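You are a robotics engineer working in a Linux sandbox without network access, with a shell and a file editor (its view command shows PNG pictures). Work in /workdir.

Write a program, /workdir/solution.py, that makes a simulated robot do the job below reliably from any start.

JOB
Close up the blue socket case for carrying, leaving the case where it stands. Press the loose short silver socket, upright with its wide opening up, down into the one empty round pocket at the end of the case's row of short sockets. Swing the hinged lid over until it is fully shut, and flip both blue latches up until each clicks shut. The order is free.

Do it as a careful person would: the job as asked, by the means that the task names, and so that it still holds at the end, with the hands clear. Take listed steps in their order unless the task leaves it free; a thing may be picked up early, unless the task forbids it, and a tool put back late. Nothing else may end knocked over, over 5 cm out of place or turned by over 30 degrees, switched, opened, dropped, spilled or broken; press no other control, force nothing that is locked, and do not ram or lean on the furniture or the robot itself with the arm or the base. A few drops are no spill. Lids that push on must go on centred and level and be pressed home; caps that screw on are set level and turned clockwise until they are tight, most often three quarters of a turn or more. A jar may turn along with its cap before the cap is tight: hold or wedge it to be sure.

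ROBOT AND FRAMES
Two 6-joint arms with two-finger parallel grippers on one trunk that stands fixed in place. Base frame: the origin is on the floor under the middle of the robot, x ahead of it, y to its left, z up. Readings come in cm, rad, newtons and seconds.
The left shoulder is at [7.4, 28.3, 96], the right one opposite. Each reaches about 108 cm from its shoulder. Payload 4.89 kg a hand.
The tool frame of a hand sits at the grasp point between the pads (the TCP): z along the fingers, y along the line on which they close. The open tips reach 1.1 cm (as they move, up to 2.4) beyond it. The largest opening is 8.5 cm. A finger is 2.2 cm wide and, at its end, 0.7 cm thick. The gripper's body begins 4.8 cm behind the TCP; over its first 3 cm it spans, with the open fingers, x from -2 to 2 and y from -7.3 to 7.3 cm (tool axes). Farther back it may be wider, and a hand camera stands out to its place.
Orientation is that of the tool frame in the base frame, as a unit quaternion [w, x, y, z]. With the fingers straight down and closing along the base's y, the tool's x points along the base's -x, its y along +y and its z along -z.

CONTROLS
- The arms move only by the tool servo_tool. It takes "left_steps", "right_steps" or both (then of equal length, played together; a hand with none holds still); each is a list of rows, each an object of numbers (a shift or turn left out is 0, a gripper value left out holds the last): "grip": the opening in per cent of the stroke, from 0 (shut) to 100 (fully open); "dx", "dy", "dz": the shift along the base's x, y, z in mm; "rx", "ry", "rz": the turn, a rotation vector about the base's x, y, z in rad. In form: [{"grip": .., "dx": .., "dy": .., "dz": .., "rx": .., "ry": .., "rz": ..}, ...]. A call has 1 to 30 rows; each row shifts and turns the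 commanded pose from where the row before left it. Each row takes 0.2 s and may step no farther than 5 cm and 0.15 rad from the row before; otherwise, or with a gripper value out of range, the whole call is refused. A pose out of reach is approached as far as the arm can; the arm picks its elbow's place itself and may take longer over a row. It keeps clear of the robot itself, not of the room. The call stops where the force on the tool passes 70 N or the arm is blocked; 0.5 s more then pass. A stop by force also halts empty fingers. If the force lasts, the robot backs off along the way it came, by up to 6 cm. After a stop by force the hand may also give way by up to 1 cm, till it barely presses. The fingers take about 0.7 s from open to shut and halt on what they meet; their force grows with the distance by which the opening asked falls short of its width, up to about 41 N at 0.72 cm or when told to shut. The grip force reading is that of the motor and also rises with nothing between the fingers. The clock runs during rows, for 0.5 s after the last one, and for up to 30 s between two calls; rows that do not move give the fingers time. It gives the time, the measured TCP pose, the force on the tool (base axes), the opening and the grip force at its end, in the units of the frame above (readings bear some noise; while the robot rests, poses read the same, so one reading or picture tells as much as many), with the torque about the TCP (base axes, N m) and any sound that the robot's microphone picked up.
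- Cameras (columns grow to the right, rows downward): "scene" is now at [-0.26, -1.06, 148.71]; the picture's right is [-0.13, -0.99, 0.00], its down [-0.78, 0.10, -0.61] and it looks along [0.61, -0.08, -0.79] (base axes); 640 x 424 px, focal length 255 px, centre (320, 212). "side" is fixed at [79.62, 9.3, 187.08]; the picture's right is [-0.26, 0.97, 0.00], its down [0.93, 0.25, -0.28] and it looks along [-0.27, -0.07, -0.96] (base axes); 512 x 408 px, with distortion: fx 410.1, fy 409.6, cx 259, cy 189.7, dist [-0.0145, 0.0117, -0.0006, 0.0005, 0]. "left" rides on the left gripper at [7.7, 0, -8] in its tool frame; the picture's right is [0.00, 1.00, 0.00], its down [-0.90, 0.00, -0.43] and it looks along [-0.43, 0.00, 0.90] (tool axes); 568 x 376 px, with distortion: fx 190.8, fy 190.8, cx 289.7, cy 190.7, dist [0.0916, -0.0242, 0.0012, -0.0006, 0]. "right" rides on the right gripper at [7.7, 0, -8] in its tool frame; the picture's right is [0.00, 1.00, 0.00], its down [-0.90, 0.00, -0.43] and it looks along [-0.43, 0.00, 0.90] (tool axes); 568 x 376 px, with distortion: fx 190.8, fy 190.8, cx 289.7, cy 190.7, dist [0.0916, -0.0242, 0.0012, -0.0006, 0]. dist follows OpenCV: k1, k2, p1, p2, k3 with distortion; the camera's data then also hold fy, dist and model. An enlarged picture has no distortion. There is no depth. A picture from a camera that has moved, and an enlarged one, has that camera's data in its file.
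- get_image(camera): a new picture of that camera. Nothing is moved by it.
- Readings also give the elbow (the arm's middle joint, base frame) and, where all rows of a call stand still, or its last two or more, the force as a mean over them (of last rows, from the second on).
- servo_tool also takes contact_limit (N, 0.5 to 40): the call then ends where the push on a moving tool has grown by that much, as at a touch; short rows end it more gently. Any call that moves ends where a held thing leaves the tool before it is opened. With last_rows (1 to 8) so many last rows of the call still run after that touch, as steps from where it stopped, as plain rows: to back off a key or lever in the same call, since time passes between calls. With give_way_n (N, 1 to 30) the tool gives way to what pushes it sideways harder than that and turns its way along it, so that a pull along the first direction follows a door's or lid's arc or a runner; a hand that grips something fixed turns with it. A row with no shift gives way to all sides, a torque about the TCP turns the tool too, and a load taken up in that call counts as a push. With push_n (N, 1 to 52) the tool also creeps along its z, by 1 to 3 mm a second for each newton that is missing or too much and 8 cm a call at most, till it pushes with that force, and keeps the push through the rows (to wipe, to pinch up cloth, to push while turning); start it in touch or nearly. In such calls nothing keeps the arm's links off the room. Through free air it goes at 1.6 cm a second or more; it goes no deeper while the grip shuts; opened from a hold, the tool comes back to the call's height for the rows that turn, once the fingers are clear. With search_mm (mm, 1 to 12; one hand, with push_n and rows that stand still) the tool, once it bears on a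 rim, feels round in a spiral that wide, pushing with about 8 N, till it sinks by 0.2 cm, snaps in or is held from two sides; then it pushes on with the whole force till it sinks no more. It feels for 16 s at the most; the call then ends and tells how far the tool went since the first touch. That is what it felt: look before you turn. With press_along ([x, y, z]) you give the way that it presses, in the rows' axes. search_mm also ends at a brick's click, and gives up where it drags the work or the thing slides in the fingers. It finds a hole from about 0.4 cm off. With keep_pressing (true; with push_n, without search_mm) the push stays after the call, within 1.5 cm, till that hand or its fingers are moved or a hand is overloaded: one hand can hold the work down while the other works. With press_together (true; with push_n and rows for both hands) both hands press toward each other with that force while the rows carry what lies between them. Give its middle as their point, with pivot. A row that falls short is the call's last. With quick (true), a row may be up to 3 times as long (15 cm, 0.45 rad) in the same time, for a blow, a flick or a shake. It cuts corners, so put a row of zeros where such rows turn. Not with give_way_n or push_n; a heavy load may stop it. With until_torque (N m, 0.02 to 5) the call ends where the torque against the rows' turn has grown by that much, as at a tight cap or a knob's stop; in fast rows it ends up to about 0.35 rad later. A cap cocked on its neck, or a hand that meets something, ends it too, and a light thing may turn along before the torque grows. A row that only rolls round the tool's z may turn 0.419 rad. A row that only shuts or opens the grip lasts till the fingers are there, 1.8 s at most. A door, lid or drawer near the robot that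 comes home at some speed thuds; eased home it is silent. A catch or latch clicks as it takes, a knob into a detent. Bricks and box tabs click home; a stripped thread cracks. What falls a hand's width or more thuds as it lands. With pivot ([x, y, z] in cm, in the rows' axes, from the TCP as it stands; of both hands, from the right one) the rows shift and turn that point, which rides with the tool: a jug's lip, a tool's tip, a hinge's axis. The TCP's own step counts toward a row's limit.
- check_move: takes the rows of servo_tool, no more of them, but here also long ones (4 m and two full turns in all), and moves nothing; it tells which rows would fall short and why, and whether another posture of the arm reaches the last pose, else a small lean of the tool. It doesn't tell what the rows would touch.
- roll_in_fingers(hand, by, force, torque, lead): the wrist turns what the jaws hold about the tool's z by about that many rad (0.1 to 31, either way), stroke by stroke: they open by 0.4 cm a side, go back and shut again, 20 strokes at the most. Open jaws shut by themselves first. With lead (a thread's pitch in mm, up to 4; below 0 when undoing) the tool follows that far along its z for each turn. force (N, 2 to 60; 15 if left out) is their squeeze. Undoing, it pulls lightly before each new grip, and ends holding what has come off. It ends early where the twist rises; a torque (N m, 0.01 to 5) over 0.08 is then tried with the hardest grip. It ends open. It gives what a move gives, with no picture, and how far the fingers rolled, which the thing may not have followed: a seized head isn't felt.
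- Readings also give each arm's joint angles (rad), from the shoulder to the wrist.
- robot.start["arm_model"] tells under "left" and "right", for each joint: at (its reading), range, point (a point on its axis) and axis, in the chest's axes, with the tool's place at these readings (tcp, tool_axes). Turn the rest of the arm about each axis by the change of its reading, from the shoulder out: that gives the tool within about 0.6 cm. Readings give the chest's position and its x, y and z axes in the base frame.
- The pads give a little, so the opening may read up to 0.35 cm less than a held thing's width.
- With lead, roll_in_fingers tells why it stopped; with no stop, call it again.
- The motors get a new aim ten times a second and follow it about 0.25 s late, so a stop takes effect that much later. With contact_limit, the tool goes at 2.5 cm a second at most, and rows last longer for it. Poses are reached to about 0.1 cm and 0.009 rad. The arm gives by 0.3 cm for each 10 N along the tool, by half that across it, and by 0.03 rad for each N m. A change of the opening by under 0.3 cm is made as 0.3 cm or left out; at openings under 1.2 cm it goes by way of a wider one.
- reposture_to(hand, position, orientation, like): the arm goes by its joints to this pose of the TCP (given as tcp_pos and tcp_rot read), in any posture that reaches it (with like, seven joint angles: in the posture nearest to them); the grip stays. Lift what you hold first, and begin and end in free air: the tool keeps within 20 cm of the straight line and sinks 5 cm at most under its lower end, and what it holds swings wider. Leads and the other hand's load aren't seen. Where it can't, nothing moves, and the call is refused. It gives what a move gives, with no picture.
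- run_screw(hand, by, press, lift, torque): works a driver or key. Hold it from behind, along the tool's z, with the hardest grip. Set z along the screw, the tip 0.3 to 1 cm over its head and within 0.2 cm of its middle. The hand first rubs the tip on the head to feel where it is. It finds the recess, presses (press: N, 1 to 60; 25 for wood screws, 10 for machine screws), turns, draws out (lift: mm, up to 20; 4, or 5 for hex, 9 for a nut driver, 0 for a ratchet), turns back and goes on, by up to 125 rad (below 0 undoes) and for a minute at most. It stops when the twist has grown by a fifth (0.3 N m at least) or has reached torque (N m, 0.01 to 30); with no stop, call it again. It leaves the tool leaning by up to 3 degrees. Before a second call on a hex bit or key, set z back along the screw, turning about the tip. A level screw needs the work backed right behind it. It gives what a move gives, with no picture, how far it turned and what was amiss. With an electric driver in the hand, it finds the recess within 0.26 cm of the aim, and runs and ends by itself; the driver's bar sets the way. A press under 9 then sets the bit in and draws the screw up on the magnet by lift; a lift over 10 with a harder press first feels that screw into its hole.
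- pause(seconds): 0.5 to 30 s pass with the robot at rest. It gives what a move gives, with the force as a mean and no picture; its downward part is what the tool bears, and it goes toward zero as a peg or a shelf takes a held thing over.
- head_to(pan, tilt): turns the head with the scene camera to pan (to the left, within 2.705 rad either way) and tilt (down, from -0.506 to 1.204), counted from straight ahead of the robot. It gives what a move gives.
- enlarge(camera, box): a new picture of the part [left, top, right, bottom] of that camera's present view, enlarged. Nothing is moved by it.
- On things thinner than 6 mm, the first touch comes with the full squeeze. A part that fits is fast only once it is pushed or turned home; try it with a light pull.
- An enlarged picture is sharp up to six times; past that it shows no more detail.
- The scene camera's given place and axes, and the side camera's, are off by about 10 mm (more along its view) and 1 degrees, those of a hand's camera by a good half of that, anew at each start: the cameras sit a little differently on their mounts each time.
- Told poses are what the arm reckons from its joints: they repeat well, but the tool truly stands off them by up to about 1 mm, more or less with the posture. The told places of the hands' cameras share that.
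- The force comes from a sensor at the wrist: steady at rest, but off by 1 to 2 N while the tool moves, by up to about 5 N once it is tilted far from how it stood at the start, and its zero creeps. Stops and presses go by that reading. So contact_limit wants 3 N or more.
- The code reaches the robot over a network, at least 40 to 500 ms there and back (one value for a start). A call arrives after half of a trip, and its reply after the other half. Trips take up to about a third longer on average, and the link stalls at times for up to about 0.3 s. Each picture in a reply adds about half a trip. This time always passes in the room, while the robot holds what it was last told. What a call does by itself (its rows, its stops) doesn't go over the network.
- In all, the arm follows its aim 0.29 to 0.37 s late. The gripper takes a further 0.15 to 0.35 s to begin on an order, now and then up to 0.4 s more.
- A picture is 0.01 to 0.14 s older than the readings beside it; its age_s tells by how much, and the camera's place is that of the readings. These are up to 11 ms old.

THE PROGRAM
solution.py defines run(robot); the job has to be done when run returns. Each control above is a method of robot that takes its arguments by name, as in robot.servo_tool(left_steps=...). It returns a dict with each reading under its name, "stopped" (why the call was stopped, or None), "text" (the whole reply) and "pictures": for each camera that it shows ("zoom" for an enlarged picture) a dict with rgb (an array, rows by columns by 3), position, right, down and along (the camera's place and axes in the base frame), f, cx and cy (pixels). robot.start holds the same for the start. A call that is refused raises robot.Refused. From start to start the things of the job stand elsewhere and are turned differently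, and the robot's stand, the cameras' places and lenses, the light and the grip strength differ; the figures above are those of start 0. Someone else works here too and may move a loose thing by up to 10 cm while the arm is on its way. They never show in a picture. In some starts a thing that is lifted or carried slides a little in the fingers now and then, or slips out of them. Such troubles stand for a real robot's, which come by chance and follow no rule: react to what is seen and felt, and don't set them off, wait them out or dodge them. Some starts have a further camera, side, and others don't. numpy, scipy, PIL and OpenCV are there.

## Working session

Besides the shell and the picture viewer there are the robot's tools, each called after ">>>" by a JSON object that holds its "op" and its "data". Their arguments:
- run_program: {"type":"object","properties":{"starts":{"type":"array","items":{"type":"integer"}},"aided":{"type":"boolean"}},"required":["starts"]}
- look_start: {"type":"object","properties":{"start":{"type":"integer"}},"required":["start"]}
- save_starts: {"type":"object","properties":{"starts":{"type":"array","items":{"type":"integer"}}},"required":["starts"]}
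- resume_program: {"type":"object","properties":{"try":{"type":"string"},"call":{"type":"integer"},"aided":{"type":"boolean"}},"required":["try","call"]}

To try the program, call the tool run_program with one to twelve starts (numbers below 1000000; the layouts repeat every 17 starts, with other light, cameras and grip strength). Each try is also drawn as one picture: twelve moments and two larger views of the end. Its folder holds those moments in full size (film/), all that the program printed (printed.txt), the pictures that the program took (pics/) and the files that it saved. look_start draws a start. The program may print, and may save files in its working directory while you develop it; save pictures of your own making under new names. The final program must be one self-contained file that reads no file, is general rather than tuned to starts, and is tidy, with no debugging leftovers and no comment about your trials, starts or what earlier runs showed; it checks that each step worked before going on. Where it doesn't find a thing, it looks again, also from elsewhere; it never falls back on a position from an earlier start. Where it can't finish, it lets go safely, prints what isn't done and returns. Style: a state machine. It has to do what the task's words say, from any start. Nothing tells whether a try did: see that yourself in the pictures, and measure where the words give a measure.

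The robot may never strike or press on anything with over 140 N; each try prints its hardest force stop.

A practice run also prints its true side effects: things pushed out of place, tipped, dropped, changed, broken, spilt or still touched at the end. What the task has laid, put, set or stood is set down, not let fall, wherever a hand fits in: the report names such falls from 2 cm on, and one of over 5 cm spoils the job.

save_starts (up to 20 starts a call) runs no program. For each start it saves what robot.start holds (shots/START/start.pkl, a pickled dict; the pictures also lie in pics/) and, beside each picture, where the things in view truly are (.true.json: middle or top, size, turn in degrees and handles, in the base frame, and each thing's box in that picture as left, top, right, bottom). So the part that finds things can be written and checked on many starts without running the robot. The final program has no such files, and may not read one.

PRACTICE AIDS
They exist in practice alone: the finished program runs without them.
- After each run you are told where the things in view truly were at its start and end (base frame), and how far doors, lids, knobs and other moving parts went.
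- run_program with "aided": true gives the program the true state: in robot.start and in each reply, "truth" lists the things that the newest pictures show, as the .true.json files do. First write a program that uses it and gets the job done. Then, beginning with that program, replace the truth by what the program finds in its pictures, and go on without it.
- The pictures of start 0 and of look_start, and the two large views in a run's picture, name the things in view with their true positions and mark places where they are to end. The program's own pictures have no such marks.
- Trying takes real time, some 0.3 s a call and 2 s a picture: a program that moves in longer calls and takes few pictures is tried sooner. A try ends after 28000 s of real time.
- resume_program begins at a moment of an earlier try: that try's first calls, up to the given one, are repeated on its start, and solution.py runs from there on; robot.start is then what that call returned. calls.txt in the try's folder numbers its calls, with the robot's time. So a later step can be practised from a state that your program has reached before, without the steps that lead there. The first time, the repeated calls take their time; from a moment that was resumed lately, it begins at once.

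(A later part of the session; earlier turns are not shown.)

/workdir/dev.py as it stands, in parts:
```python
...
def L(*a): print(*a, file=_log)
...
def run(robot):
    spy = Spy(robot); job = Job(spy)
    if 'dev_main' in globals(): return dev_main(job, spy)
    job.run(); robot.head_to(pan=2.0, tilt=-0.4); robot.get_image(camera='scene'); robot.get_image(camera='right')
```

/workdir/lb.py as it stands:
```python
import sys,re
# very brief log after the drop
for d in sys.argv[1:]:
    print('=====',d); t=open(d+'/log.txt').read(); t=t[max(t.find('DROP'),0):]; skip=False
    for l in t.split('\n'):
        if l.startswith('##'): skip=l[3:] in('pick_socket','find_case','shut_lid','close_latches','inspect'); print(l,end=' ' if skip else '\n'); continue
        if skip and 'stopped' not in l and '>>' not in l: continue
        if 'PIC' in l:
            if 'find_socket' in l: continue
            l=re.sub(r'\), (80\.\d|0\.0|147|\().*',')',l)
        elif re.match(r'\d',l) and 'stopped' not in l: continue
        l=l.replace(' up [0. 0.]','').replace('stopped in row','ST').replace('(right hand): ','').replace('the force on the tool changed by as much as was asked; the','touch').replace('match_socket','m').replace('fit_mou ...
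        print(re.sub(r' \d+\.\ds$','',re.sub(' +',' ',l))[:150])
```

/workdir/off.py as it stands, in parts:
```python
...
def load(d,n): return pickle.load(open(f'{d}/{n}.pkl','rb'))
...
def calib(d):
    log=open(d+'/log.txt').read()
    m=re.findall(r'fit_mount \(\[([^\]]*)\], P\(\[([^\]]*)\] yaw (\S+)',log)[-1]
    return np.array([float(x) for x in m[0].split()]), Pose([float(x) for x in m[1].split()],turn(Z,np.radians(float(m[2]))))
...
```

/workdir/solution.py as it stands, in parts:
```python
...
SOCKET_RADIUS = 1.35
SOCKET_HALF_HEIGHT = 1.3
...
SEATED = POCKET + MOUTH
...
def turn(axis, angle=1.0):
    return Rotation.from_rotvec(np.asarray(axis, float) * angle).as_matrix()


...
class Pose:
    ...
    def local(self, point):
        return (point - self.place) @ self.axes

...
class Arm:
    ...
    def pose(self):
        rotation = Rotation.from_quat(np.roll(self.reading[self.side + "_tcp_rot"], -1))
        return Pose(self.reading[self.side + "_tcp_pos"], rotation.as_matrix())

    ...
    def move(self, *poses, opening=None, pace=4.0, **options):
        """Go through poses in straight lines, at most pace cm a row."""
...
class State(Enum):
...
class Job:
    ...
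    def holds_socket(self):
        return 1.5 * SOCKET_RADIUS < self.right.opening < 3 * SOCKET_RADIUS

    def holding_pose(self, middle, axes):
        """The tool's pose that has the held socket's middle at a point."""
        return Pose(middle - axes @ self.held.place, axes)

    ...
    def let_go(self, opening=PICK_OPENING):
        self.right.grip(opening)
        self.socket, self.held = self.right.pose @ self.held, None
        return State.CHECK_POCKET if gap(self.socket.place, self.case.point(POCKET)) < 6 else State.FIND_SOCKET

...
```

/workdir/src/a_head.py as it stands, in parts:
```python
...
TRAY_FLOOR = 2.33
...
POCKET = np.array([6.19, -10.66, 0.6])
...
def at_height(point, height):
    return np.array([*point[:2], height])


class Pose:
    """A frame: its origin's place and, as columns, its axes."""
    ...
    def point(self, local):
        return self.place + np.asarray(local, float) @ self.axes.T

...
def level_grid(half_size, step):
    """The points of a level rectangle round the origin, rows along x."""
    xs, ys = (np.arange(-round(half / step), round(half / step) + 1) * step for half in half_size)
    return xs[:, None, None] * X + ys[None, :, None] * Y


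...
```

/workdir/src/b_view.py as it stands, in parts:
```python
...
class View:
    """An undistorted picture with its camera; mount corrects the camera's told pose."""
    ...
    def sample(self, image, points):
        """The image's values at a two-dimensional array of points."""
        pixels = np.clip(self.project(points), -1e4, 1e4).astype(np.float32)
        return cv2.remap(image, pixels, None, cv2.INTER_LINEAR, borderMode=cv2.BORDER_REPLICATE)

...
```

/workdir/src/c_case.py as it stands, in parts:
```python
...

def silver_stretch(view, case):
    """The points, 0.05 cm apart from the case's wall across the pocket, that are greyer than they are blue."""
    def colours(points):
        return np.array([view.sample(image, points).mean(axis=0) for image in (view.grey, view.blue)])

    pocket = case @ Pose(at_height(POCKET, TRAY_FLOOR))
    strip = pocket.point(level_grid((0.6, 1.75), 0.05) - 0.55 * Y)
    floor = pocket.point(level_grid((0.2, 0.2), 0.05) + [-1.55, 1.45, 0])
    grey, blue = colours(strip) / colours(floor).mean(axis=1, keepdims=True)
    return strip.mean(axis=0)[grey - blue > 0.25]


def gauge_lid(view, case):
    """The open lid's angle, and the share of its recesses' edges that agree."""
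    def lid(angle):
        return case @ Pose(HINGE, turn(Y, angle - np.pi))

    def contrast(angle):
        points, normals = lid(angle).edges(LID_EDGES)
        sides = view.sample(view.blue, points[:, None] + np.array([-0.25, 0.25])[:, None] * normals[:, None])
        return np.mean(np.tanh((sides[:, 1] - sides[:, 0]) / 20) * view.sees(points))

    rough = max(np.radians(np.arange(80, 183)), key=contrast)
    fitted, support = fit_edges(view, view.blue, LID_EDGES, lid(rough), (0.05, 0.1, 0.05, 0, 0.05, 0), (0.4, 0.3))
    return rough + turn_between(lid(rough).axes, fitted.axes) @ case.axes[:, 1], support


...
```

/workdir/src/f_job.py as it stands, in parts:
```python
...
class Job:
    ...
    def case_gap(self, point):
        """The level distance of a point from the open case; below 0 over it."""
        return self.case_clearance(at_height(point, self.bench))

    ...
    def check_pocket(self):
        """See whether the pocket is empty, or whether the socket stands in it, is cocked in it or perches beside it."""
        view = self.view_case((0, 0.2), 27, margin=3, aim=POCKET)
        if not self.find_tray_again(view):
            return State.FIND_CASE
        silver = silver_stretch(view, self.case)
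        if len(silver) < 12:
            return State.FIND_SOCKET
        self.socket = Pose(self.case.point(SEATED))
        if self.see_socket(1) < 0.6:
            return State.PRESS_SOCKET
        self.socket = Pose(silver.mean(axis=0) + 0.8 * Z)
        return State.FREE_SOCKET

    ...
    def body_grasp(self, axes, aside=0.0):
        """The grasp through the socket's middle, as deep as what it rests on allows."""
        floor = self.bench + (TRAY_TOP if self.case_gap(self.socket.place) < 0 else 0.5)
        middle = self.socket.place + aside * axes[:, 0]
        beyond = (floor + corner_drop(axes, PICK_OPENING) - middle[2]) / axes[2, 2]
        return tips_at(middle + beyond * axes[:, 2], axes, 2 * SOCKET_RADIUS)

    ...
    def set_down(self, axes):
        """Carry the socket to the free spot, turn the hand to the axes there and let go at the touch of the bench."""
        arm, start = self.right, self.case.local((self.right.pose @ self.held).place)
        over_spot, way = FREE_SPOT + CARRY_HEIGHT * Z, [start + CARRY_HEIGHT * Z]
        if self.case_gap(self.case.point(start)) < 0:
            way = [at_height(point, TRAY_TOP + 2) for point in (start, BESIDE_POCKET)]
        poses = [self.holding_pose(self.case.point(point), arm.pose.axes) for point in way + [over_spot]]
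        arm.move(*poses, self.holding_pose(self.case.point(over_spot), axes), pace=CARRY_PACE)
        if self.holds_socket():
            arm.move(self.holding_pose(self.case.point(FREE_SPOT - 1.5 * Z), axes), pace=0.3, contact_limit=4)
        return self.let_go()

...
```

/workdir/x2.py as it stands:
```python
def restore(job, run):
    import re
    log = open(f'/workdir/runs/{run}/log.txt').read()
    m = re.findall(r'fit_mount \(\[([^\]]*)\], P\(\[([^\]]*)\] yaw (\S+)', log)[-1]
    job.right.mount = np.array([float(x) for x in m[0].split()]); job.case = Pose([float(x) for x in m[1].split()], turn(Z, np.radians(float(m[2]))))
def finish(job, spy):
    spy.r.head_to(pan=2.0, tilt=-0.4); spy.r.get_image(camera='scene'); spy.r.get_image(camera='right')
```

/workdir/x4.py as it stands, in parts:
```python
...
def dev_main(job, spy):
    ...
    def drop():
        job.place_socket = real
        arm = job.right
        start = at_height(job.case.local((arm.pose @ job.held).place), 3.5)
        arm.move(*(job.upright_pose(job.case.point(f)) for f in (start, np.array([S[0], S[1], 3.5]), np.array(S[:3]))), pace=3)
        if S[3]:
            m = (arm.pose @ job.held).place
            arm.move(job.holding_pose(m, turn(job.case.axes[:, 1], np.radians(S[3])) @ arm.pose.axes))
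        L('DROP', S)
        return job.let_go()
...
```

>>> {"op": "run_program", "data": {"starts": [6,7,8,9,10,11], "aided": true}}

```text
start 6: the program ran to its end; ended at 93 s after 65 calls; force stops 0; side effects: none; picture: runs/029_start6/film.png
truly, at the start (base frame, cm): 19 mm socket middle [75.0, -16.8, 79.3], turned -142.0 degrees; 19 mm socket pocket top [75.6, -2.6, 78.6], turned -47.0 degrees; socket case lid middle [86.3, 8.2, 84.0], turned to 147.7 degrees (shut 0.0, open 181.0); left case latch middle [58.4, 17.0, 79.4], turned to 80.8 degrees (shut 0.0, open 85.0); right case latch middle [58.5, -1.0, 79.4], turned to 80.8 degrees (shut 0.0, open 85.0)
truly, at the end (base frame, cm): 19 mm socket middle [75.6, -2.5, 79.9], turned -136.0 degrees; 19 mm socket pocket top [75.6, -2.6, 78.6], turned -47.0 degrees; socket case lid middle [86.3, 8.2, 84.0], turned to 147.7 degrees (shut 0.0, open 181.0); left case latch middle [58.4, 17.0, 79.4], turned to 80.8 degrees (shut 0.0, open 85.0); right case latch middle [58.5, -1.0, 79.4], turned to 80.8 degrees (shut 0.0, open 85.0)
truly, parts that move: socket case lid turns from 0 (shut) to 181 (open) degrees: 147.7 at the start, 147.7 to 147.7 on the way, 147.7 at the end; left case latch turns from 0 (shut) to 85 (open) degrees: 80.8 at the start, 80.8 to 80.8 on the way, 80.8 at the end; right case latch turns from 0 (shut) to 85 (open) degrees: 80.8 at the start, 80.8 to 80.8 on the way, 80.8 at the end
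Not done: shutting the lid, closing the right latch, closing the left latch.

start 7: the program ran to its end; ended at 125 s after 77 calls; force stops 0; side effects: none; picture: runs/029_start7/film.png
truly, at the start (base frame, cm): 19 mm socket middle [77.4, -11.2, 79.3], turned -171.0 degrees; 19 mm socket pocket top [75.6, 2.4, 78.6], turned -47.0 degrees; socket case lid middle [86.3, 13.2, 84.0], turned to 147.7 degrees (shut 0.0, open 181.0); left case latch middle [58.4, 22.0, 79.4], turned to 80.8 degrees (shut 0.0, open 85.0); right case latch middle [58.5, 4.0, 79.4], turned to 80.8 degrees (shut 0.0, open 85.0)
truly, at the end (base frame, cm): 19 mm socket middle [75.6, 2.4, 79.9], turned 162.0 degrees; 19 mm socket pocket top [75.6, 2.4, 78.6], turned -47.0 degrees; socket case lid middle [86.3, 13.2, 84.0], turned to 147.7 degrees (shut 0.0, open 181.0); left case latch middle [58.3, 22.0, 79.4], turned to 80.8 degrees (shut 0.0, open 85.0); right case latch middle [58.5, 4.0, 79.4], turned to 80.8 degrees (shut 0.0, open 85.0)
truly, parts that move: socket case lid turns from 0 (shut) to 181 (open) degrees: 147.7 at the start, 147.7 to 147.7 on the way, 147.7 at the end; left case latch turns from 0 (shut) to 85 (open) degrees: 80.8 at the start, 80.8 to 80.8 on the way, 80.8 at the end; right case latch turns from 0 (shut) to 85 (open) degrees: 80.8 at the start, 80.8 to 80.8 on the way, 80.8 at the end
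Not done: shutting the lid, closing the right latch, closing the left latch.

start 8: the program ran to its end; ended at 106 s after 63 calls; force stops 0; side effects: none; picture: runs/029_start8/film.png
truly, at the start (base frame, cm): 19 mm socket middle [75.4, -29.7, 79.3], turned -172.0 degrees; 19 mm socket pocket top [75.6, 7.4, 78.6], turned -47.0 degrees; socket case lid middle [86.3, 18.2, 84.0], turned to 147.7 degrees (shut 0.0, open 181.0); left case latch middle [58.4, 27.0, 79.4], turned to 80.8 degrees (shut 0.0, open 85.0); right case latch middle [58.5, 9.0, 79.4], turned to 80.8 degrees (shut 0.0, open 85.0)
truly, at the end (base frame, cm): 19 mm socket middle [75.7, 7.4, 79.9], turned -161.0 degrees; 19 mm socket pocket top [75.7, 7.4, 78.6], turned -47.0 degrees; socket case lid middle [86.3, 18.2, 84.0], turned to 147.7 degrees (shut 0.0, open 181.0); left case latch middle [58.4, 27.0, 79.4], turned to 80.8 degrees (shut 0.0, open 85.0); right case latch middle [58.6, 9.0, 79.4], turned to 80.8 degrees (shut 0.0, open 85.0)
truly, parts that move: socket case lid turns from 0 (shut) to 181 (open) degrees: 147.7 at the start, 147.7 to 147.7 on the way, 147.7 at the end; left case latch turns from 0 (shut) to 85 (open) degrees: 80.8 at the start, 80.8 to 80.8 on the way, 80.8 at the end; right case latch turns from 0 (shut) to 85 (open) degrees: 80.8 at the start, 80.8 to 80.8 on the way, 80.8 at the end; fourth gear turns from 0 (shut) to 360 (open) degrees: 0.5 at the start, 0.5 to 0.5 on the way, 0.5 at the end; synchro sleeve slides from -5 (shut) to 5 (open) mm: 0.1 at the start, 0.1 to 0.1 on the way, 0.1 at the end; third gear turns from 0 (shut) to 360 (open) degrees: 0.3 at the start, 0.3 to 0.3 on the way, 0.3 at the end
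Not done: shutting the lid, closing the right latch, closing the left latch.

start 9: the program ran to its end; ended at 134 s after 76 calls; force stops 0; side effects: none; picture: runs/029_start9/film.png
truly, at the start (base frame, cm): 19 mm socket middle [72.7, -33.3, 79.3], turned -167.0 degrees; 19 mm socket pocket top [70.6, -2.6, 78.6], turned -47.0 degrees; socket case lid middle [81.3, 8.2, 84.0], turned to 147.7 degrees (shut 0.0, open 181.0); left case latch middle [53.4, 17.0, 79.4], turned to 80.8 degrees (shut 0.0, open 85.0); right case latch middle [53.5, -1.0, 79.4], turned to 80.8 degrees (shut 0.0, open 85.0)
truly, at the end (base frame, cm): 19 mm socket middle [70.6, -8.1, 79.4], turned -180.0 degrees; 19 mm socket pocket top [70.6, -2.6, 78.6], turned -47.0 degrees; socket case lid middle [81.3, 8.2, 84.0], turned to 147.7 degrees (shut 0.0, open 181.0); left case latch middle [53.4, 17.0, 79.4], turned to 80.8 degrees (shut 0.0, open 85.0); right case latch middle [53.5, -1.0, 79.4], turned to 80.8 degrees (shut 0.0, open 85.0)
truly, parts that move: socket case lid turns from 0 (shut) to 181 (open) degrees: 147.7 at the start, 147.7 to 147.7 on the way, 147.7 at the end; left case latch turns from 0 (shut) to 85 (open) degrees: 80.8 at the start, 80.8 to 80.8 on the way, 80.8 at the end; right case latch turns from 0 (shut) to 85 (open) degrees: 80.8 at the start, 80.8 to 80.8 on the way, 80.8 at the end; fourth gear turns from 0 (shut) to 360 (open) degrees: 0.5 at the start, 0.5 to 0.5 on the way, 0.5 at the end; synchro sleeve slides from -5 (shut) to 5 (open) mm: 0.1 at the start, 0.1 to 0.1 on the way, 0.1 at the end
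Not done: seating the socket, shutting the lid, closing the right latch, closing the left latch.

start 10: the program ran to its end; ended at 58 s after 40 calls; force stops 0; side effects: none; picture: runs/029_start10/film.png
truly, at the start (base frame, cm): 19 mm socket middle [93.0, -34.0, 79.3], turned -83.0 degrees; 19 mm socket pocket top [75.6, -2.6, 78.6], turned -47.0 degrees; socket case lid middle [86.3, 8.2, 84.0], turned to 147.7 degrees (shut 0.0, open 181.0); left case latch middle [58.4, 17.0, 79.4], turned to 80.8 degrees (shut 0.0, open 85.0); right case latch middle [58.5, -1.0, 79.4], turned to 80.8 degrees (shut 0.0, open 85.0); 8 mm deep socket middle [70.4, 19.2, 79.6], turned -89.0 degrees; universal joint middle [70.4, -2.9, 79.6], turned -89.0 degrees; 9 mm deep socket middle [70.4, 14.3, 79.6], turned -90.0 degrees; 15 mm deep socket middle [70.5, -0.5, 79.8], turned -89.0 degrees; 10 mm deep socket middle [70.4, 11.7, 79.6], turned -90.0 degrees
truly, at the end (base frame, cm): 19 mm socket middle [75.5, -2.6, 79.9], turned -81.0 degrees; 19 mm socket pocket top [75.6, -2.6, 78.6], turned -47.0 degrees; socket case lid middle [86.3, 8.2, 84.0], turned to 147.7 degrees (shut 0.0, open 181.0); left case latch middle [58.4, 17.0, 79.4], turned to 80.8 degrees (shut 0.0, open 85.0); right case latch middle [58.5, -1.0, 79.4], turned to 80.8 degrees (shut 0.0, open 85.0)
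truly, parts that move: socket case lid turns from 0 (shut) to 181 (open) degrees: 147.7 at the start, 147.7 to 147.7 on the way, 147.7 at the end; left case latch turns from 0 (shut) to 85 (open) degrees: 80.8 at the start, 80.8 to 80.8 on the way, 80.8 at the end; right case latch turns from 0 (shut) to 85 (open) degrees: 80.8 at the start, 80.8 to 80.8 on the way, 80.8 at the end; fourth gear turns from 0 (shut) to 360 (open) degrees: 0.5 at the start, 0.5 to 0.5 on the way, 0.5 at the end; synchro sleeve slides from -5 (shut) to 5 (open) mm: 0.1 at the start, 0.1 to 0.1 on the way, 0.1 at the end
Not done: shutting the lid, closing the right latch, closing the left latch.

start 11: the program ran to its end; ended at 90 s after 64 calls; force stops 0; side effects: none; picture: runs/029_start11/film.png
truly, at the start (base frame, cm): 19 mm socket middle [78.4, -9.8, 79.3], turned 109.0 degrees; 19 mm socket pocket top [70.6, 2.4, 78.6], turned -47.0 degrees; socket case lid middle [81.3, 13.2, 84.0], turned to 147.7 degrees (shut 0.0, open 181.0); left case latch middle [53.4, 22.0, 79.4], turned to 80.8 degrees (shut 0.0, open 85.0); right case latch middle [53.5, 4.0, 79.4], turned to 80.8 degrees (shut 0.0, open 85.0)
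truly, at the end (base frame, cm): 19 mm socket middle [70.6, 2.4, 79.9], turned 107.0 degrees; 19 mm socket pocket top [70.6, 2.4, 78.6], turned -47.0 degrees; socket case lid middle [81.3, 13.2, 84.0], turned to 147.7 degrees (shut 0.0, open 181.0); left case latch middle [53.4, 22.0, 79.4], turned to 80.8 degrees (shut 0.0, open 85.0); right case latch middle [53.5, 4.0, 79.4], turned to 80.8 degrees (shut 0.0, open 85.0)
truly, parts that move: socket case lid turns from 0 (shut) to 181 (open) degrees: 147.7 at the start, 147.7 to 147.7 on the way, 147.7 at the end; left case latch turns from 0 (shut) to 85 (open) degrees: 80.8 at the start, 80.8 to 80.8 on the way, 80.8 at the end; right case latch turns from 0 (shut) to 85 (open) degrees: 80.8 at the start, 80.8 to 80.8 on the way, 80.8 at the end
Not done: shutting the lid, closing the right latch, closing the left latch.
```

```bash
cd /workdir && python lb.py runs/029_start9 | head -40; for s in 6 7 8 10 11; do python lb.py runs/029_start$s | grep "==\|##\|silver\|view_case PIC\|examine PIC\|ST" | tr '\n' ' ' | cut -c1-900; echo; done
```

```text
===== runs/029_start9
DROP (6.19, -13.1, 3.2, 0)
## check_pocket
28 view_case PIC [([70.6, -4.8, 81.9], 0)
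 = match_case (P([64.28 8.2 78.05] yaw 0.5), 0.543)
 = fit_tray (P([64.36 8.06 78.05] yaw 0.6), 0.982)
 = silver_stretch 60 pts [70.66 -3.27 80.38]
29 see_socket PIC [([70.6, -4.8, 81.9], 0)
 = m (P([70.71 -2.54 79.95] yaw 10.0), 0.425)
 = f (P([70.8 -2.58 79.96] yaw 26.1), 0.333)
## free_socket
## check_pocket
35 view_case PIC [([70.6, -8.1, 79.4], 84)
 = match_case (P([64.36 8.06 78.05] yaw 0.6), 0.498)
 = fit_tray (P([64.35 8.03 78.05] yaw 0.6), 0.995)
 = silver_stretch 34 pts [70.65 -2.43 80.38]
36 see_socket PIC [([70.6, -8.1, 79.4], 84)
 = m (P([70.71 -2.51 79.95] yaw 50.0), 0.489)
 = f (P([70.76 -2.44 79.97] yaw 42.9), 0.226)
## free_socket
## check_pocket
42 view_case PIC [([70.6, -8.1, 79.4], 84)
 = match_case (P([64.35 8.03 78.05] yaw 0.6), 0.513)
 = fit_tray (P([64.33 8. 78.05] yaw 0.6), 0.949)
 = silver_stretch 34 pts [70.63 -2.46 80.38]
43 see_socket PIC [([70.6, -8.1, 79.4], 84)
 = m (P([70.69 -2.54 79.95] yaw 10.0), 0.488)
 = f (P([70.76 -2.59 79.98] yaw 24.7), 0.190)
## free_socket
## check_pocket
49 view_case PIC [([70.6, -8.1, 79.4], 84)
 = match_case (P([64.32 8.25 78.05] yaw 0.6), 0.575)
 = fit_tray (P([64.37 8.08 78.05] yaw 0.6), 0.992)
 = silver_stretch 36 pts [70.66 -2.42 80.38]
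50 see_socket PIC [([70.6, -8.1, 79.4], 84)
 = m (P([70.72 -2.52 79.95] yaw 50.0), 0.492)
 = f (P([70.78 -2.46 79.97] yaw 41.3), 0.214)
## free_socket
## check_pocket
56 view_case PIC [([70.6, -8.1, 79.4], 84)
===== runs/029_start6 ## check_pocket 28 view_case PIC [([75.7, -3.7, 81.7], 17)  = silver_stretch 58 pts [75.69 -3.44 80.37] ## free_socket 34 set_down r t51 [76.74, -24.94, 81.54] F [-0.2, 0.2, 0.4] op 2.67 36.9 ST 9 touch  ## find_socket 39 examine PIC [([76.7, -25.8, 79.3], 0) 41 examine PIC [([76.7, -25.8, 79.3], 0) ## pick_socket ## place_socket ## press_socket 57 press_socket r t82 [75.64, -2.52, 83.67] F [-0.5, 0.6, 1.3] op 1.29 0.0 ST 14 touch 

===== runs/029_start7 ## check_pocket 28 view_case PIC [([75.7, 2.6, 80.9], 49)  = silver_stretch 49 pts [75.67 1.89 80.46] ## free_socket 34 set_down r t55 [76.57, -20.06, 82.81] F [1.2, 0.4, -0.1] op 2.56 37.0 ST 4 touch  ## find_socket 39 examine PIC [([76.9, -18.1, 79.4], 84) 41 examine PIC [([76.9, -18.1, 79.4], 84) ## right_socket 46 set_down r t80 [76.11, -21.48, 80.74] F [0.4, 2.0, -0.2] op 2.66 36.5 ST 8 touch  ## find_socket 51 examine PIC [([76.6, -20.0, 79.3], 0) 53 examine PIC [([76.6, -20.0, 79.3], 0) ## pick_socket ## place_socket ## press_socket 69 press_socket r t114 [75.68, 2.31, 83.65] F [1.5, 0.7, 1.0] op 1.22 0.1 ST 14 touch 

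===== runs/029_start8 ## check_pocket 28 view_case PIC [([75.6, 7.7, 80.9], 34)  = silver_stretch 49 pts [75.69 7.4 80.43] ## free_socket 34 set_down r t61 [76.75, -14.99, 82.66] F [0.2, 0.0, 0.9] op 2.68 32.8 ST 5 touch  ## find_socket 39 examine PIC [([77.0, -15.6, 79.3], 0) ## pick_socket ## place_socket ## press_socket 55 press_socket r t94 [75.68, 7.4, 83.68] F [-0.1, -0.4, 1.3] op 1.25 0.1 ST 14 touch 

===== runs/029_start10 ## check_pocket 28 view_case PIC [([75.5, -2.6, 79.9], 0)  = silver_stretch 52 pts [75.66 -2.63 80.41] ## press_socket 32 press_socket r t48 [75.69, -2.55, 83.65] F [-0.4, 0.4, 1.7] op 1.32 0.1 ST 14 touch 

===== runs/029_start11 ## find_socket 40 examine PIC [([71.6, -13.9, 79.3], 0) ## pick_socket ## place_socket ## press_socket 56 press_socket r t79 [70.41, 2.51, 83.57] F [-0.7, 0.0, 0.8] op 1.27 0.2 ST 14 touch 
```

```bash
cd /workdir && cat > t22.py <<'EOF'
from off import *
from PIL import Image
ims=[]
for d,n in [('runs/029_start9',28),('runs/029_start9',35),('runs/029_start6',28),('runs/029_start7',28),('runs/029_start8',28),('runs/029_start10',28)]:
    mount,case=calib(d); pic=load(d,'p%03d'%n)['pic']; view=View(pic,mount)
    def colours(points):
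        return np.array([view.sample(image, points).mean(axis=0) for image in (view.grey, view.blue)])
    pocket = case @ Pose(at_height(POCKET, TRAY_FLOOR))
    strip = pocket.point(level_grid((0.6, 1.75), 0.05) - 0.55 * Y)
    floor = pocket.point(level_grid((0.2, 0.2), 0.05) + [-1.55, 1.45, 0])
    grey, blue = colours(strip) / colours(floor).mean(axis=1, keepdims=True)
    print(d,n,'\n g',grey[::5],'\n b',blue[::5])
    ims.append(view.sample(np.ascontiguousarray(pic['rgb']),pocket.point(level_grid((3.5,4.5),0.03))))
Image.fromarray(np.vstack([np.hstack(ims[:3]),np.hstack(ims[3:])])).save('tmp/a.png')
EOF
python t22.py
```

```text
runs/029_start9 28 
 g [0.78 0.74 0.87 0.8  0.63 0.57 0.53 0.55 0.58 0.58 0.57 0.56 0.47 0.34 0.34] 
 b [0.38 0.38 0.43 0.39 0.27 0.27 0.19 0.24 0.33 0.31 0.27 0.28 0.17 0.11 0.29]
runs/029_start9 35 
 g [0.9  0.75 0.82 0.74 0.48 0.51 0.52 0.55 0.58 0.6  0.6  0.6  0.5  0.39 0.45] 
 b [0.96 0.82 0.89 0.74 0.28 0.23 0.19 0.26 0.33 0.3  0.29 0.31 0.19 0.15 0.42]
runs/029_start6 28 
 g [1.05 1.06 0.92 0.82 0.72 0.68 0.86 0.81 0.74 0.77 0.74 0.54 0.45 0.33 0.3 ] 
 b [0.12 0.24 0.39 0.5  0.47 0.41 0.46 0.34 0.28 0.28 0.31 0.3  0.22 0.15 0.26]
runs/029_start7 28 
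 g [0.98 0.72 0.67 0.9  0.94 0.94 0.93 0.84 0.86 0.84 0.86 0.89 0.94 0.87 0.78] 
 b [1.05 0.81 0.63 0.42 0.33 0.33 0.33 0.31 0.37 0.4  0.44 0.51 0.66 0.71 0.62]
runs/029_start8 28 
 g [1.03 0.81 0.83 0.85 0.91 1.   1.07 1.1  1.21 0.94 0.7  0.79 0.75 0.66 0.72] 
 b [1.05 0.9  0.91 0.73 0.62 0.51 0.47 0.47 0.56 0.5  0.36 0.37 0.34 0.3  0.34]
runs/029_start10 28 
 g [0.95 0.58 0.64 0.67 1.03 1.11 1.04 0.7  0.6  0.62 0.59 0.98 1.1  1.12 0.84] 
 b [0.99 0.66 0.67 0.59 0.48 0.5  0.48 0.35 0.32 0.32 0.3  0.43 0.44 0.49 0.45]
```

View /workdir/tmp/a.png

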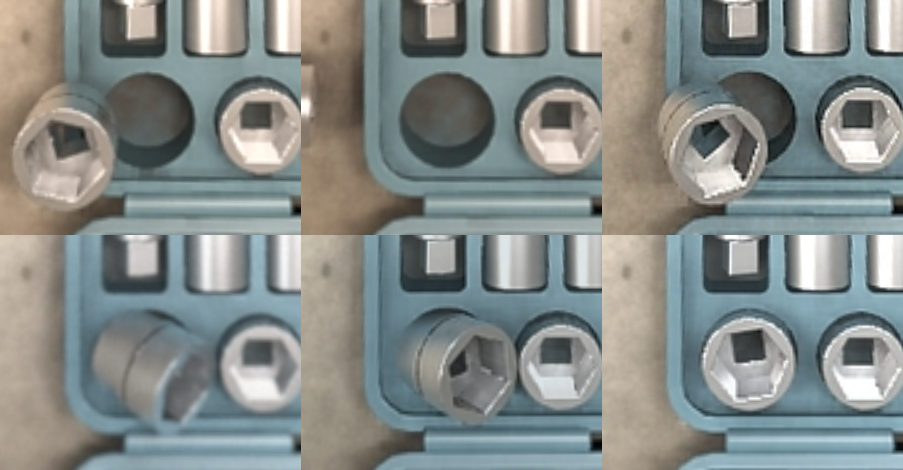

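```bash
cd /workdir && sed -i 's/level_grid((0.6, 1.75), 0.05) - 0.55 \* Y/level_grid((0.3, 1.75), 0.05) + [1.15, -0.55, 0]/; s/print(d,n.*/print(d,n,(grey-blue)[::5],strip.mean(axis=0)[grey-blue>.25].mean(axis=0),(grey-blue>.25).sum(),truth_at(d,n))/' t22.py && python t22.py 2>/dev/null
```

```text
runs/029_start9 28 [ 0.6   0.59  0.7   0.83  0.88  0.27 -0.06 -0.08 -0.07 -0.05 -0.05 -0.06 -0.06 -0.04 -0.05] [71.73 -4.07 80.38] 26 (array([70.6, -4.8, 81.9]), 0)
runs/029_start9 35 [-0.07 -0.08 -0.08 -0.08 -0.08 -0.08 -0.08 -0.08 -0.06 -0.07 -0.06 -0.06 -0.06 -0.05 -0.07] [nan nan nan] 0 (array([70.6, -8.1, 79.4]), 84)
runs/029_start6 28 [ 0.71  0.65  0.66  0.41  0.38  0.72  0.74  0.53  0.33  0.34  0.69  0.26 -0.03 -0.04 -0.06] [76.77 -3.35 80.37] 56 (array([75.7, -3.7, 81.7]), 17)
runs/029_start7 28 [-0.06 -0.08 -0.07 -0.03  0.06  0.3   0.49  0.65  0.67  0.68  0.51  0.2   0.31  0.33  0.35] [76.69  2.39 80.46] 42 (array([75.7,  2.6, 80.9]), 49)
runs/029_start8 28 [-0.04 -0.1  -0.08 -0.09 -0.04  0.15  0.47  0.6   0.6   0.55  0.39  0.42  0.44  0.51  0.5 ] [76.75  7.73 80.43] 43 (array([75.6,  7.7, 80.9]), 34)
runs/029_start10 28 [-0.05 -0.07 -0.04 -0.04  0.19  0.51  0.67  0.84  0.52  0.58  0.58  0.6   0.69  0.38 -0.01] [76.69 -2.56 80.41] 46 (array([75.5, -2.6, 79.9]), 0)
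```

```bash
cd /workdir && python - <<'EOF'
p='src/c_case.py'; s=open(p).read()
a=s.index("def silver_stretch"); b=s.index("def gauge_lid")
s=s[:a]+'''def gauge_pocket(view, case):
    """Where silver ends along the row, from the case's wall over the pocket's far side; None if all is blue there."""
    def colours(grid):
        points = case.point(at_height(POCKET, TRAY_FLOOR) + grid)
        return np.array([view.sample(image, points).mean(axis=0) for image in (view.grey, view.blue)])

    strip, floor = level_grid((0.3, 1.8), 0.05) + [1.15, -0.5, 0], level_grid((0.2, 0.2), 0.05) + [-1.55, 1.45, 0]
    grey, blue = colours(strip) / colours(floor).mean(axis=1, keepdims=True)
    silver = strip[0, grey - blue > 0.22, 1]
    return silver[-1] if len(silver) > 8 else None


'''+s[b:]
open(p,'w').write(s)
p='src/f_job.py'; s=open(p).read()
s=s.replace('''        silver = silver_stretch(view, self.case)
        if len(silver) < 12:
''','''        silver_end = gauge_pocket(view, self.case)
        if silver_end is None:
''')
s=s.replace("        self.socket = Pose(silver.mean(axis=0) + 0.8 * Z)\n","        self.socket = Pose(self.case.point(SEATED + [0, silver_end - SOCKET_RADIUS, SOCKET_HALF_HEIGHT]))\n")
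s=s.replace("TRAY_TOP if self.case_gap(self.socket.place) < 0 else 0.5","TRAY_TOP if self.case_gap(self.socket.place) < 0.5 else 0.5")
s=s.replace("        if self.case_gap(self.case.point(start)) < 0:\n","        if self.case_gap(self.case.point(start)) < 0.5:\n")
open(p,'w').write(s)
EOF
sed -i 's/^SCEN = .*/SCEN = [(6.19, -13.1, 3.2, 0), (6.19, -13.4, 3.2, 0), (6.19, -14.75, 0.9, 50), (6.19, -13.1, 3.2, 0), (6.19, -13.8, 3.2, 0), (20, -15.2, 0.5, 0)]/' x4.py
sed -i 's/job.case.axes\[:, 1\], np.radians(S\[3\])/job.case.axes[:, 0], -np.radians(S[3])/' x4.py
cat src/*.py dev.py x2.py x4.py > solution.py; python -c "import solution"; cat x4.py
```

```text
import os
def dev_main(job, spy):
    L(os.getcwd(), os.listdir('.'))
    start = int(''.join(c for c in os.getcwd().split('start')[-1] if c.isdigit()) or 0) if 'start' in os.getcwd() else 0
    # (foot x, y, z in the case frame, tilt about case x in degrees)
    S = SCEN[start % len(SCEN)]
    real = job.place_socket
    def drop():
        job.place_socket = real
        arm = job.right
        start = at_height(job.case.local((arm.pose @ job.held).place), 3.5)
        arm.move(*(job.upright_pose(job.case.point(f)) for f in (start, np.array([S[0], S[1], 3.5]), np.array(S[:3]))), pace=3)
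        if S[3]:
            m = (arm.pose @ job.held).place
            arm.move(job.holding_pose(m, turn(job.case.axes[:, 0], -np.radians(S[3])) @ arm.pose.axes))
        L('DROP', S)
        return job.let_go()
    job.place_socket = drop
    job.shut_lid = lambda: State.DONE
    job.run(); finish(job, spy)
SCEN = [(6.19, -13.1, 3.2, 0), (6.19, -13.4, 3.2, 0), (6.19, -14.75, 0.9, 50), (6.19, -13.1, 3.2, 0), (6.19, -13.8, 3.2, 0), (20, -15.2, 0.5, 0)]
```

```bash
cd /workdir && cat > x4.py <<'EOF'
import os
def dev_main(job, spy):
    start = int(os.getcwd().split('start')[-1])
    S = SCEN[start % len(SCEN)]
    real = job.place_socket
    def drop():
        job.place_socket = real
        arm = job.right; C = job.case
        now = at_height(C.local((arm.pose @ job.held).place), 4.5)
        first = np.array([S[0], -27, 4.5])
        arm.move(job.holding_pose(C.point(now), arm.pose.axes), job.holding_pose(C.point(first), arm.pose.axes), pace=3)
        axes = turn(Z, np.radians(S[4])) @ arm.pose.axes
        axes = turn(C.axes[:, 0], -np.radians(S[3])) @ axes
        arm.move(*(job.holding_pose(C.point(f), axes) for f in (first, np.array([S[0], S[1], 4.5]), np.array(S[:3]))), pace=3)
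        L('DROP', S, job.holds_socket())
        return job.let_go()
    job.place_socket = drop
    job.shut_lid = lambda: State.DONE
    job.run(); finish(job, spy)
# middle x, y, z, tilt toward +y, hand yaw
SCEN = [(6.19, -13.1, 4.5, 0, 0), (6.19, -13.4, 4.5, 0, 0), (6.19, -15.4, 2.1, 45, 90), (6.19, -13.0, 4.5, 0, 0), (6.19, -15.0, 2.0, 25, 90), (20, -16.0, 1.5, 0, 90)]
EOF
cat src/*.py dev.py x2.py x4.py > solution.py; python -c "import solution"
```

```text
(no output)
```

>>> {"op": "run_program", "data": {"starts": [9,13,14,16,17], "aided": true}}

```text
start 9: the program ran to its end; ended at 79 s after 57 calls; force stops 0; side effects: none; picture: runs/030_start9/film.png
truly, at the start (base frame, cm): 19 mm socket middle [72.7, -33.3, 79.3], turned -167.0 degrees; 19 mm socket pocket top [70.6, -2.6, 78.6], turned -47.0 degrees; socket case lid middle [81.3, 8.2, 84.0], turned to 147.7 degrees (shut 0.0, open 181.0); left case latch middle [53.4, 17.0, 79.4], turned to 80.8 degrees (shut 0.0, open 85.0); right case latch middle [53.5, -1.0, 79.4], turned to 80.8 degrees (shut 0.0, open 85.0)
truly, at the end (base frame, cm): 19 mm socket middle [70.7, -2.6, 79.9], turned -162.0 degrees; 19 mm socket pocket top [70.6, -2.6, 78.6], turned -47.0 degrees; socket case lid middle [81.3, 8.2, 84.0], turned to 147.7 degrees (shut 0.0, open 181.0); left case latch middle [53.4, 17.0, 79.4], turned to 80.8 degrees (shut 0.0, open 85.0); right case latch middle [53.5, -1.0, 79.4], turned to 80.8 degrees (shut 0.0, open 85.0)
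truly, parts that move: socket case lid turns from 0 (shut) to 181 (open) degrees: 147.7 at the start, 147.7 to 147.7 on the way, 147.7 at the end; left case latch turns from 0 (shut) to 85 (open) degrees: 80.8 at the start, 80.8 to 80.8 on the way, 80.8 at the end; right case latch turns from 0 (shut) to 85 (open) degrees: 80.8 at the start, 80.8 to 80.8 on the way, 80.8 at the end; fourth gear turns from 0 (shut) to 360 (open) degrees: 0.5 at the start, 0.5 to 0.5 on the way, 0.5 at the end; synchro sleeve slides from -5 (shut) to 5 (open) mm: 0.1 at the start, 0.1 to 0.1 on the way, 0.1 at the end
Not done: shutting the lid, closing the right latch, closing the left latch.

start 13: the program ran to its end; ended at 158 s after 88 calls; force stops 0; side effects: none; picture: runs/030_start13/film.png
truly, at the start (base frame, cm): 19 mm socket middle [95.7, -17.4, 79.3], turned 143.0 degrees; 19 mm socket pocket top [75.6, 7.4, 78.6], turned -47.0 degrees; socket case lid middle [86.3, 18.2, 84.0], turned to 147.7 degrees (shut 0.0, open 181.0); left case latch middle [58.4, 27.0, 79.4], turned to 80.8 degrees (shut 0.0, open 85.0); right case latch middle [58.5, 9.0, 79.4], turned to 80.8 degrees (shut 0.0, open 85.0); 8 mm deep socket middle [70.4, 29.3, 79.6], turned -89.0 degrees
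truly, at the end (base frame, cm): 19 mm socket middle [75.7, 7.5, 79.9], turned -160.0 degrees; 19 mm socket pocket top [75.6, 7.4, 78.6], turned -47.0 degrees; socket case lid middle [86.3, 18.2, 84.0], turned to 147.7 degrees (shut 0.0, open 181.0); left case latch middle [58.3, 27.0, 79.4], turned to 80.8 degrees (shut 0.0, open 85.0); right case latch middle [58.5, 9.0, 79.4], turned to 80.8 degrees (shut 0.0, open 85.0)
truly, parts that move: socket case lid turns from 0 (shut) to 181 (open) degrees: 147.7 at the start, 147.7 to 147.7 on the way, 147.7 at the end; left case latch turns from 0 (shut) to 85 (open) degrees: 80.8 at the start, 80.8 to 80.8 on the way, 80.8 at the end; right case latch turns from 0 (shut) to 85 (open) degrees: 80.8 at the start, 80.8 to 80.8 on the way, 80.8 at the end; fourth gear turns from 0 (shut) to 360 (open) degrees: 0.5 at the start, 0.5 to 0.5 on the way, 0.5 at the end; synchro sleeve slides from -5 (shut) to 5 (open) mm: 0.1 at the start, 0.1 to 0.1 on the way, 0.1 at the end; third gear turns from 0 (shut) to 360 (open) degrees: 0.3 at the start, 0.3 to 0.3 on the way, 0.3 at the end
Not done: shutting the lid, closing the right latch, closing the left latch.

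start 14: the program ran to its end; ended at 111 s after 67 calls; force stops 0; side effects: none; picture: runs/030_start14/film.png
truly, at the start (base frame, cm): 19 mm socket middle [87.6, -20.8, 79.3], turned -5.0 degrees; 19 mm socket pocket top [70.6, 2.4, 78.6], turned -47.0 degrees; socket case lid middle [81.3, 13.2, 84.0], turned to 147.7 degrees (shut 0.0, open 181.0); left case latch middle [53.4, 22.0, 79.4], turned to 80.8 degrees (shut 0.0, open 85.0); right case latch middle [53.5, 4.0, 79.4], turned to 80.8 degrees (shut 0.0, open 85.0)
truly, at the end (base frame, cm): 19 mm socket middle [70.8, 2.4, 79.9], turned 72.0 degrees; 19 mm socket pocket top [70.6, 2.4, 78.6], turned -47.0 degrees; socket case lid middle [81.3, 13.2, 84.0], turned to 147.7 degrees (shut 0.0, open 181.0); left case latch middle [53.3, 22.0, 79.4], turned to 80.8 degrees (shut 0.0, open 85.0); right case latch middle [53.6, 4.0, 79.4], turned to 80.8 degrees (shut 0.0, open 85.0)
truly, parts that move: socket case lid turns from 0 (shut) to 181 (open) degrees: 147.7 at the start, 147.7 to 147.7 on the way, 147.7 at the end; left case latch turns from 0 (shut) to 85 (open) degrees: 80.8 at the start, 80.8 to 80.8 on the way, 80.8 at the end; right case latch turns from 0 (shut) to 85 (open) degrees: 80.8 at the start, 80.8 to 80.8 on the way, 80.8 at the end; fourth gear turns from 0 (shut) to 360 (open) degrees: 0.5 at the start, 0.5 to 0.5 on the way, 0.5 at the end; synchro sleeve slides from -5 (shut) to 5 (open) mm: 0.1 at the start, 0.1 to 0.1 on the way, 0.1 at the end; third gear turns from 0 (shut) to 360 (open) degrees: 0.3 at the start, 0.3 to 0.3 on the way, 0.3 at the end
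Not done: shutting the lid, closing the right latch, closing the left latch.

start 16: the program ran to its end; ended at 147 s after 77 calls; force stops 0; side effects: none; picture: runs/030_start16/film.png
truly, at the start (base frame, cm): 19 mm socket middle [90.4, -12.1, 79.3], turned -77.0 degrees; 19 mm socket pocket top [80.6, 7.4, 78.6], turned -47.0 degrees; socket case lid middle [91.3, 18.2, 84.0], turned to 147.7 degrees (shut 0.0, open 181.0); left case latch middle [63.4, 27.0, 79.4], turned to 80.8 degrees (shut 0.0, open 85.0); right case latch middle [63.5, 9.0, 79.4], turned to 80.8 degrees (shut 0.0, open 85.0)
truly, at the end (base frame, cm): 19 mm socket middle [80.7, 7.4, 79.9], turned -170.0 degrees; 19 mm socket pocket top [80.6, 7.4, 78.6], turned -47.0 degrees; socket case lid middle [91.3, 18.2, 84.0], turned to 147.7 degrees (shut 0.0, open 181.0); left case latch middle [63.4, 27.0, 79.4], turned to 80.8 degrees (shut 0.0, open 85.0); right case latch middle [63.5, 9.0, 79.4], turned to 80.8 degrees (shut 0.0, open 85.0)
truly, parts that move: socket case lid turns from 0 (shut) to 181 (open) degrees: 147.7 at the start, 147.7 to 147.7 on the way, 147.7 at the end; left case latch turns from 0 (shut) to 85 (open) degrees: 80.8 at the start, 80.8 to 80.8 on the way, 80.8 at the end; right case latch turns from 0 (shut) to 85 (open) degrees: 80.8 at the start, 80.8 to 80.8 on the way, 80.8 at the end; fourth gear turns from 0 (shut) to 360 (open) degrees: 0.5 at the start, 0.5 to 0.5 on the way, 0.5 at the end; synchro sleeve slides from -5 (shut) to 5 (open) mm: 0.1 at the start, 0.1 to 0.1 on the way, 0.1 at the end; third gear turns from 0 (shut) to 360 (open) degrees: 0.3 at the start, 0.3 to 0.3 on the way, 0.3 at the end
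Not done: shutting the lid, closing the right latch, closing the left latch.

start 17: the program ran to its end; ended at 114 s after 79 calls; force stops 0; side effects: none; picture: runs/030_start17/film.png
truly, at the start (base frame, cm): 19 mm socket middle [73.7, -32.2, 79.3], turned -90.0 degrees; 19 mm socket pocket top [70.6, 2.4, 78.6], turned -47.0 degrees; socket case lid middle [81.3, 13.2, 84.0], turned to 147.7 degrees (shut 0.0, open 181.0); left case latch middle [53.4, 22.0, 79.4], turned to 80.8 degrees (shut 0.0, open 85.0); right case latch middle [53.5, 4.0, 79.4], turned to 80.8 degrees (shut 0.0, open 85.0)
truly, at the end (base frame, cm): 19 mm socket middle [70.7, 2.4, 79.9], turned 13.0 degrees; 19 mm socket pocket top [70.6, 2.4, 78.6], turned -47.0 degrees; socket case lid middle [81.3, 13.2, 84.0], turned to 147.7 degrees (shut 0.0, open 181.0); left case latch middle [53.4, 22.0, 79.4], turned to 80.8 degrees (shut 0.0, open 85.0); right case latch middle [53.5, 4.0, 79.4], turned to 80.8 degrees (shut 0.0, open 85.0)
truly, parts that move: socket case lid turns from 0 (shut) to 181 (open) degrees: 147.7 at the start, 147.7 to 147.7 on the way, 147.7 at the end; left case latch turns from 0 (shut) to 85 (open) degrees: 80.8 at the start, 80.8 to 80.8 on the way, 80.8 at the end; right case latch turns from 0 (shut) to 85 (open) degrees: 80.8 at the start, 80.8 to 80.8 on the way, 80.8 at the end; fourth gear turns from 0 (shut) to 360 (open) degrees: 0.5 at the start, 0.5 to 0.5 on the way, 0.5 at the end; synchro sleeve slides from -5 (shut) to 5 (open) mm: 0.1 at the start, 0.1 to 0.1 on the way, 0.1 at the end
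Not done: shutting the lid, closing the right latch, closing the left latch.
```

```bash
cd /workdir && cat > lc.py <<'EOF'
import sys,re
# one line a run: states, truth at looks, match results, stops
for d in sys.argv[1:]:
    t=open(d+'/log.txt').read(); t=t[max(t.find('DROP'),0):]; out=[]; st=''
    for l in t.split('\n'):
        if l.startswith('DROP'): out.append(l)
        if l.startswith('##'): st=l[3:]; out.append('#'+st.replace('_socket',''))
        m=re.match(r'\d+ (examine|view_case) PIC \[\(\[([^\]]*)\], (\d+)',l)
        if m and st in('find_socket','check_pocket'): out.append('T(%s %s°)'%(m.group(2),m.group(3)))
        m=re.match(r'   = (match_socket|fit_mouth) \(P\(\[([^\]]*)\] yaw \S+ up \[([^\]]*)\]\), (\S+)\)',l)
        if m and st=='find_socket':
            up=[float(x) for x in m.group(3).split()]
            if m.group(1)=='fit_mouth': out.append('f%.2f'%float(m.group(4)))
            elif len(up)==3: out.append('m%.2f[%s]'%(float(m.group(4)),' '.join('%.1f'%x for x in up)))
        if 'gauge_pocket' in l: out.append('pocket '+l.split()[2])
        if 'left the tool' in l: out.append('SLIP@'+re.search(r'\[[^\]]*\]',l).group(0))
        if '>>' in l and 'thud' in l: out.append('THUD')
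        if 'stopped in' in l and 'as much as was asked' not in l and 'left the tool' not in l: out.append('STOP '+l[:140])
    print(d[5:],' '.join(out))
EOF
python lc.py runs/030*
```

```text
030_start13 DROP (6.19, -13.4, 4.5, 0, 0) True #check_pocket T(75.5, 1.7, 79.4 90°) pocket None #find T(75.5, 1.7, 79.4 90°) f0.32 m0.57[0.1 -1.0 0.1] #fetch SLIP@[76.35, -9.36, 83.06] #find T(76.7, -7.8, 79.4 80°) f0.33 m0.55[0.1 -1.0 0.2] #fetch #find T(75.6, -14.9, 79.4 80°) f0.64 m0.10[-1.0 0.2 0.1] T(75.6, -14.9, 79.4 80°) f0.26 m0.53[-0.0 -1.0 0.2] #right #find T(76.7, -14.9, 79.3 0°) f0.93 #pick #place #press
030_start14 DROP (6.19, -15.4, 2.1, 45, 90) True #check_pocket T(70.7, -3.2, 79.3 0°) pocket None #find T(70.7, -3.2, 79.3 0°) f0.98 #fetch #find T(71.8, -19.9, 79.3 0°) f0.94 #pick #place #press
030_start16 DROP (6.19, -15.0, 2.0, 25, 90) True #find T(76.6, -5.1, 79.4 80°) f0.42 m0.57[-1.0 0.0 0.2] #fetch #find T(81.2, -14.7, 79.4 84°) f0.30 m0.54[0.0 1.0 0.1] #right #find T(81.6, -14.9, 79.3 0°) f0.98 #pick #place #press
030_start17 DROP (20, -16.0, 1.5, 0, 90) True #find T(84.4, -2.7, 79.3 0°) f0.87 #fetch #find T(71.6, -19.7, 79.3 0°) f0.96 #pick #place SLIP@[71.07, -13.34, 83.18] #find T(71.5, -17.0, 79.3 0°) f1.00 #pick #place #press
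030_start9 DROP (6.19, -13.0, 4.5, 0, 0) False #check_pocket T(71.4, -21.3, 79.3 0°) pocket None #find T(71.4, -21.3, 79.3 0°) f0.98 #pick #place #press
```

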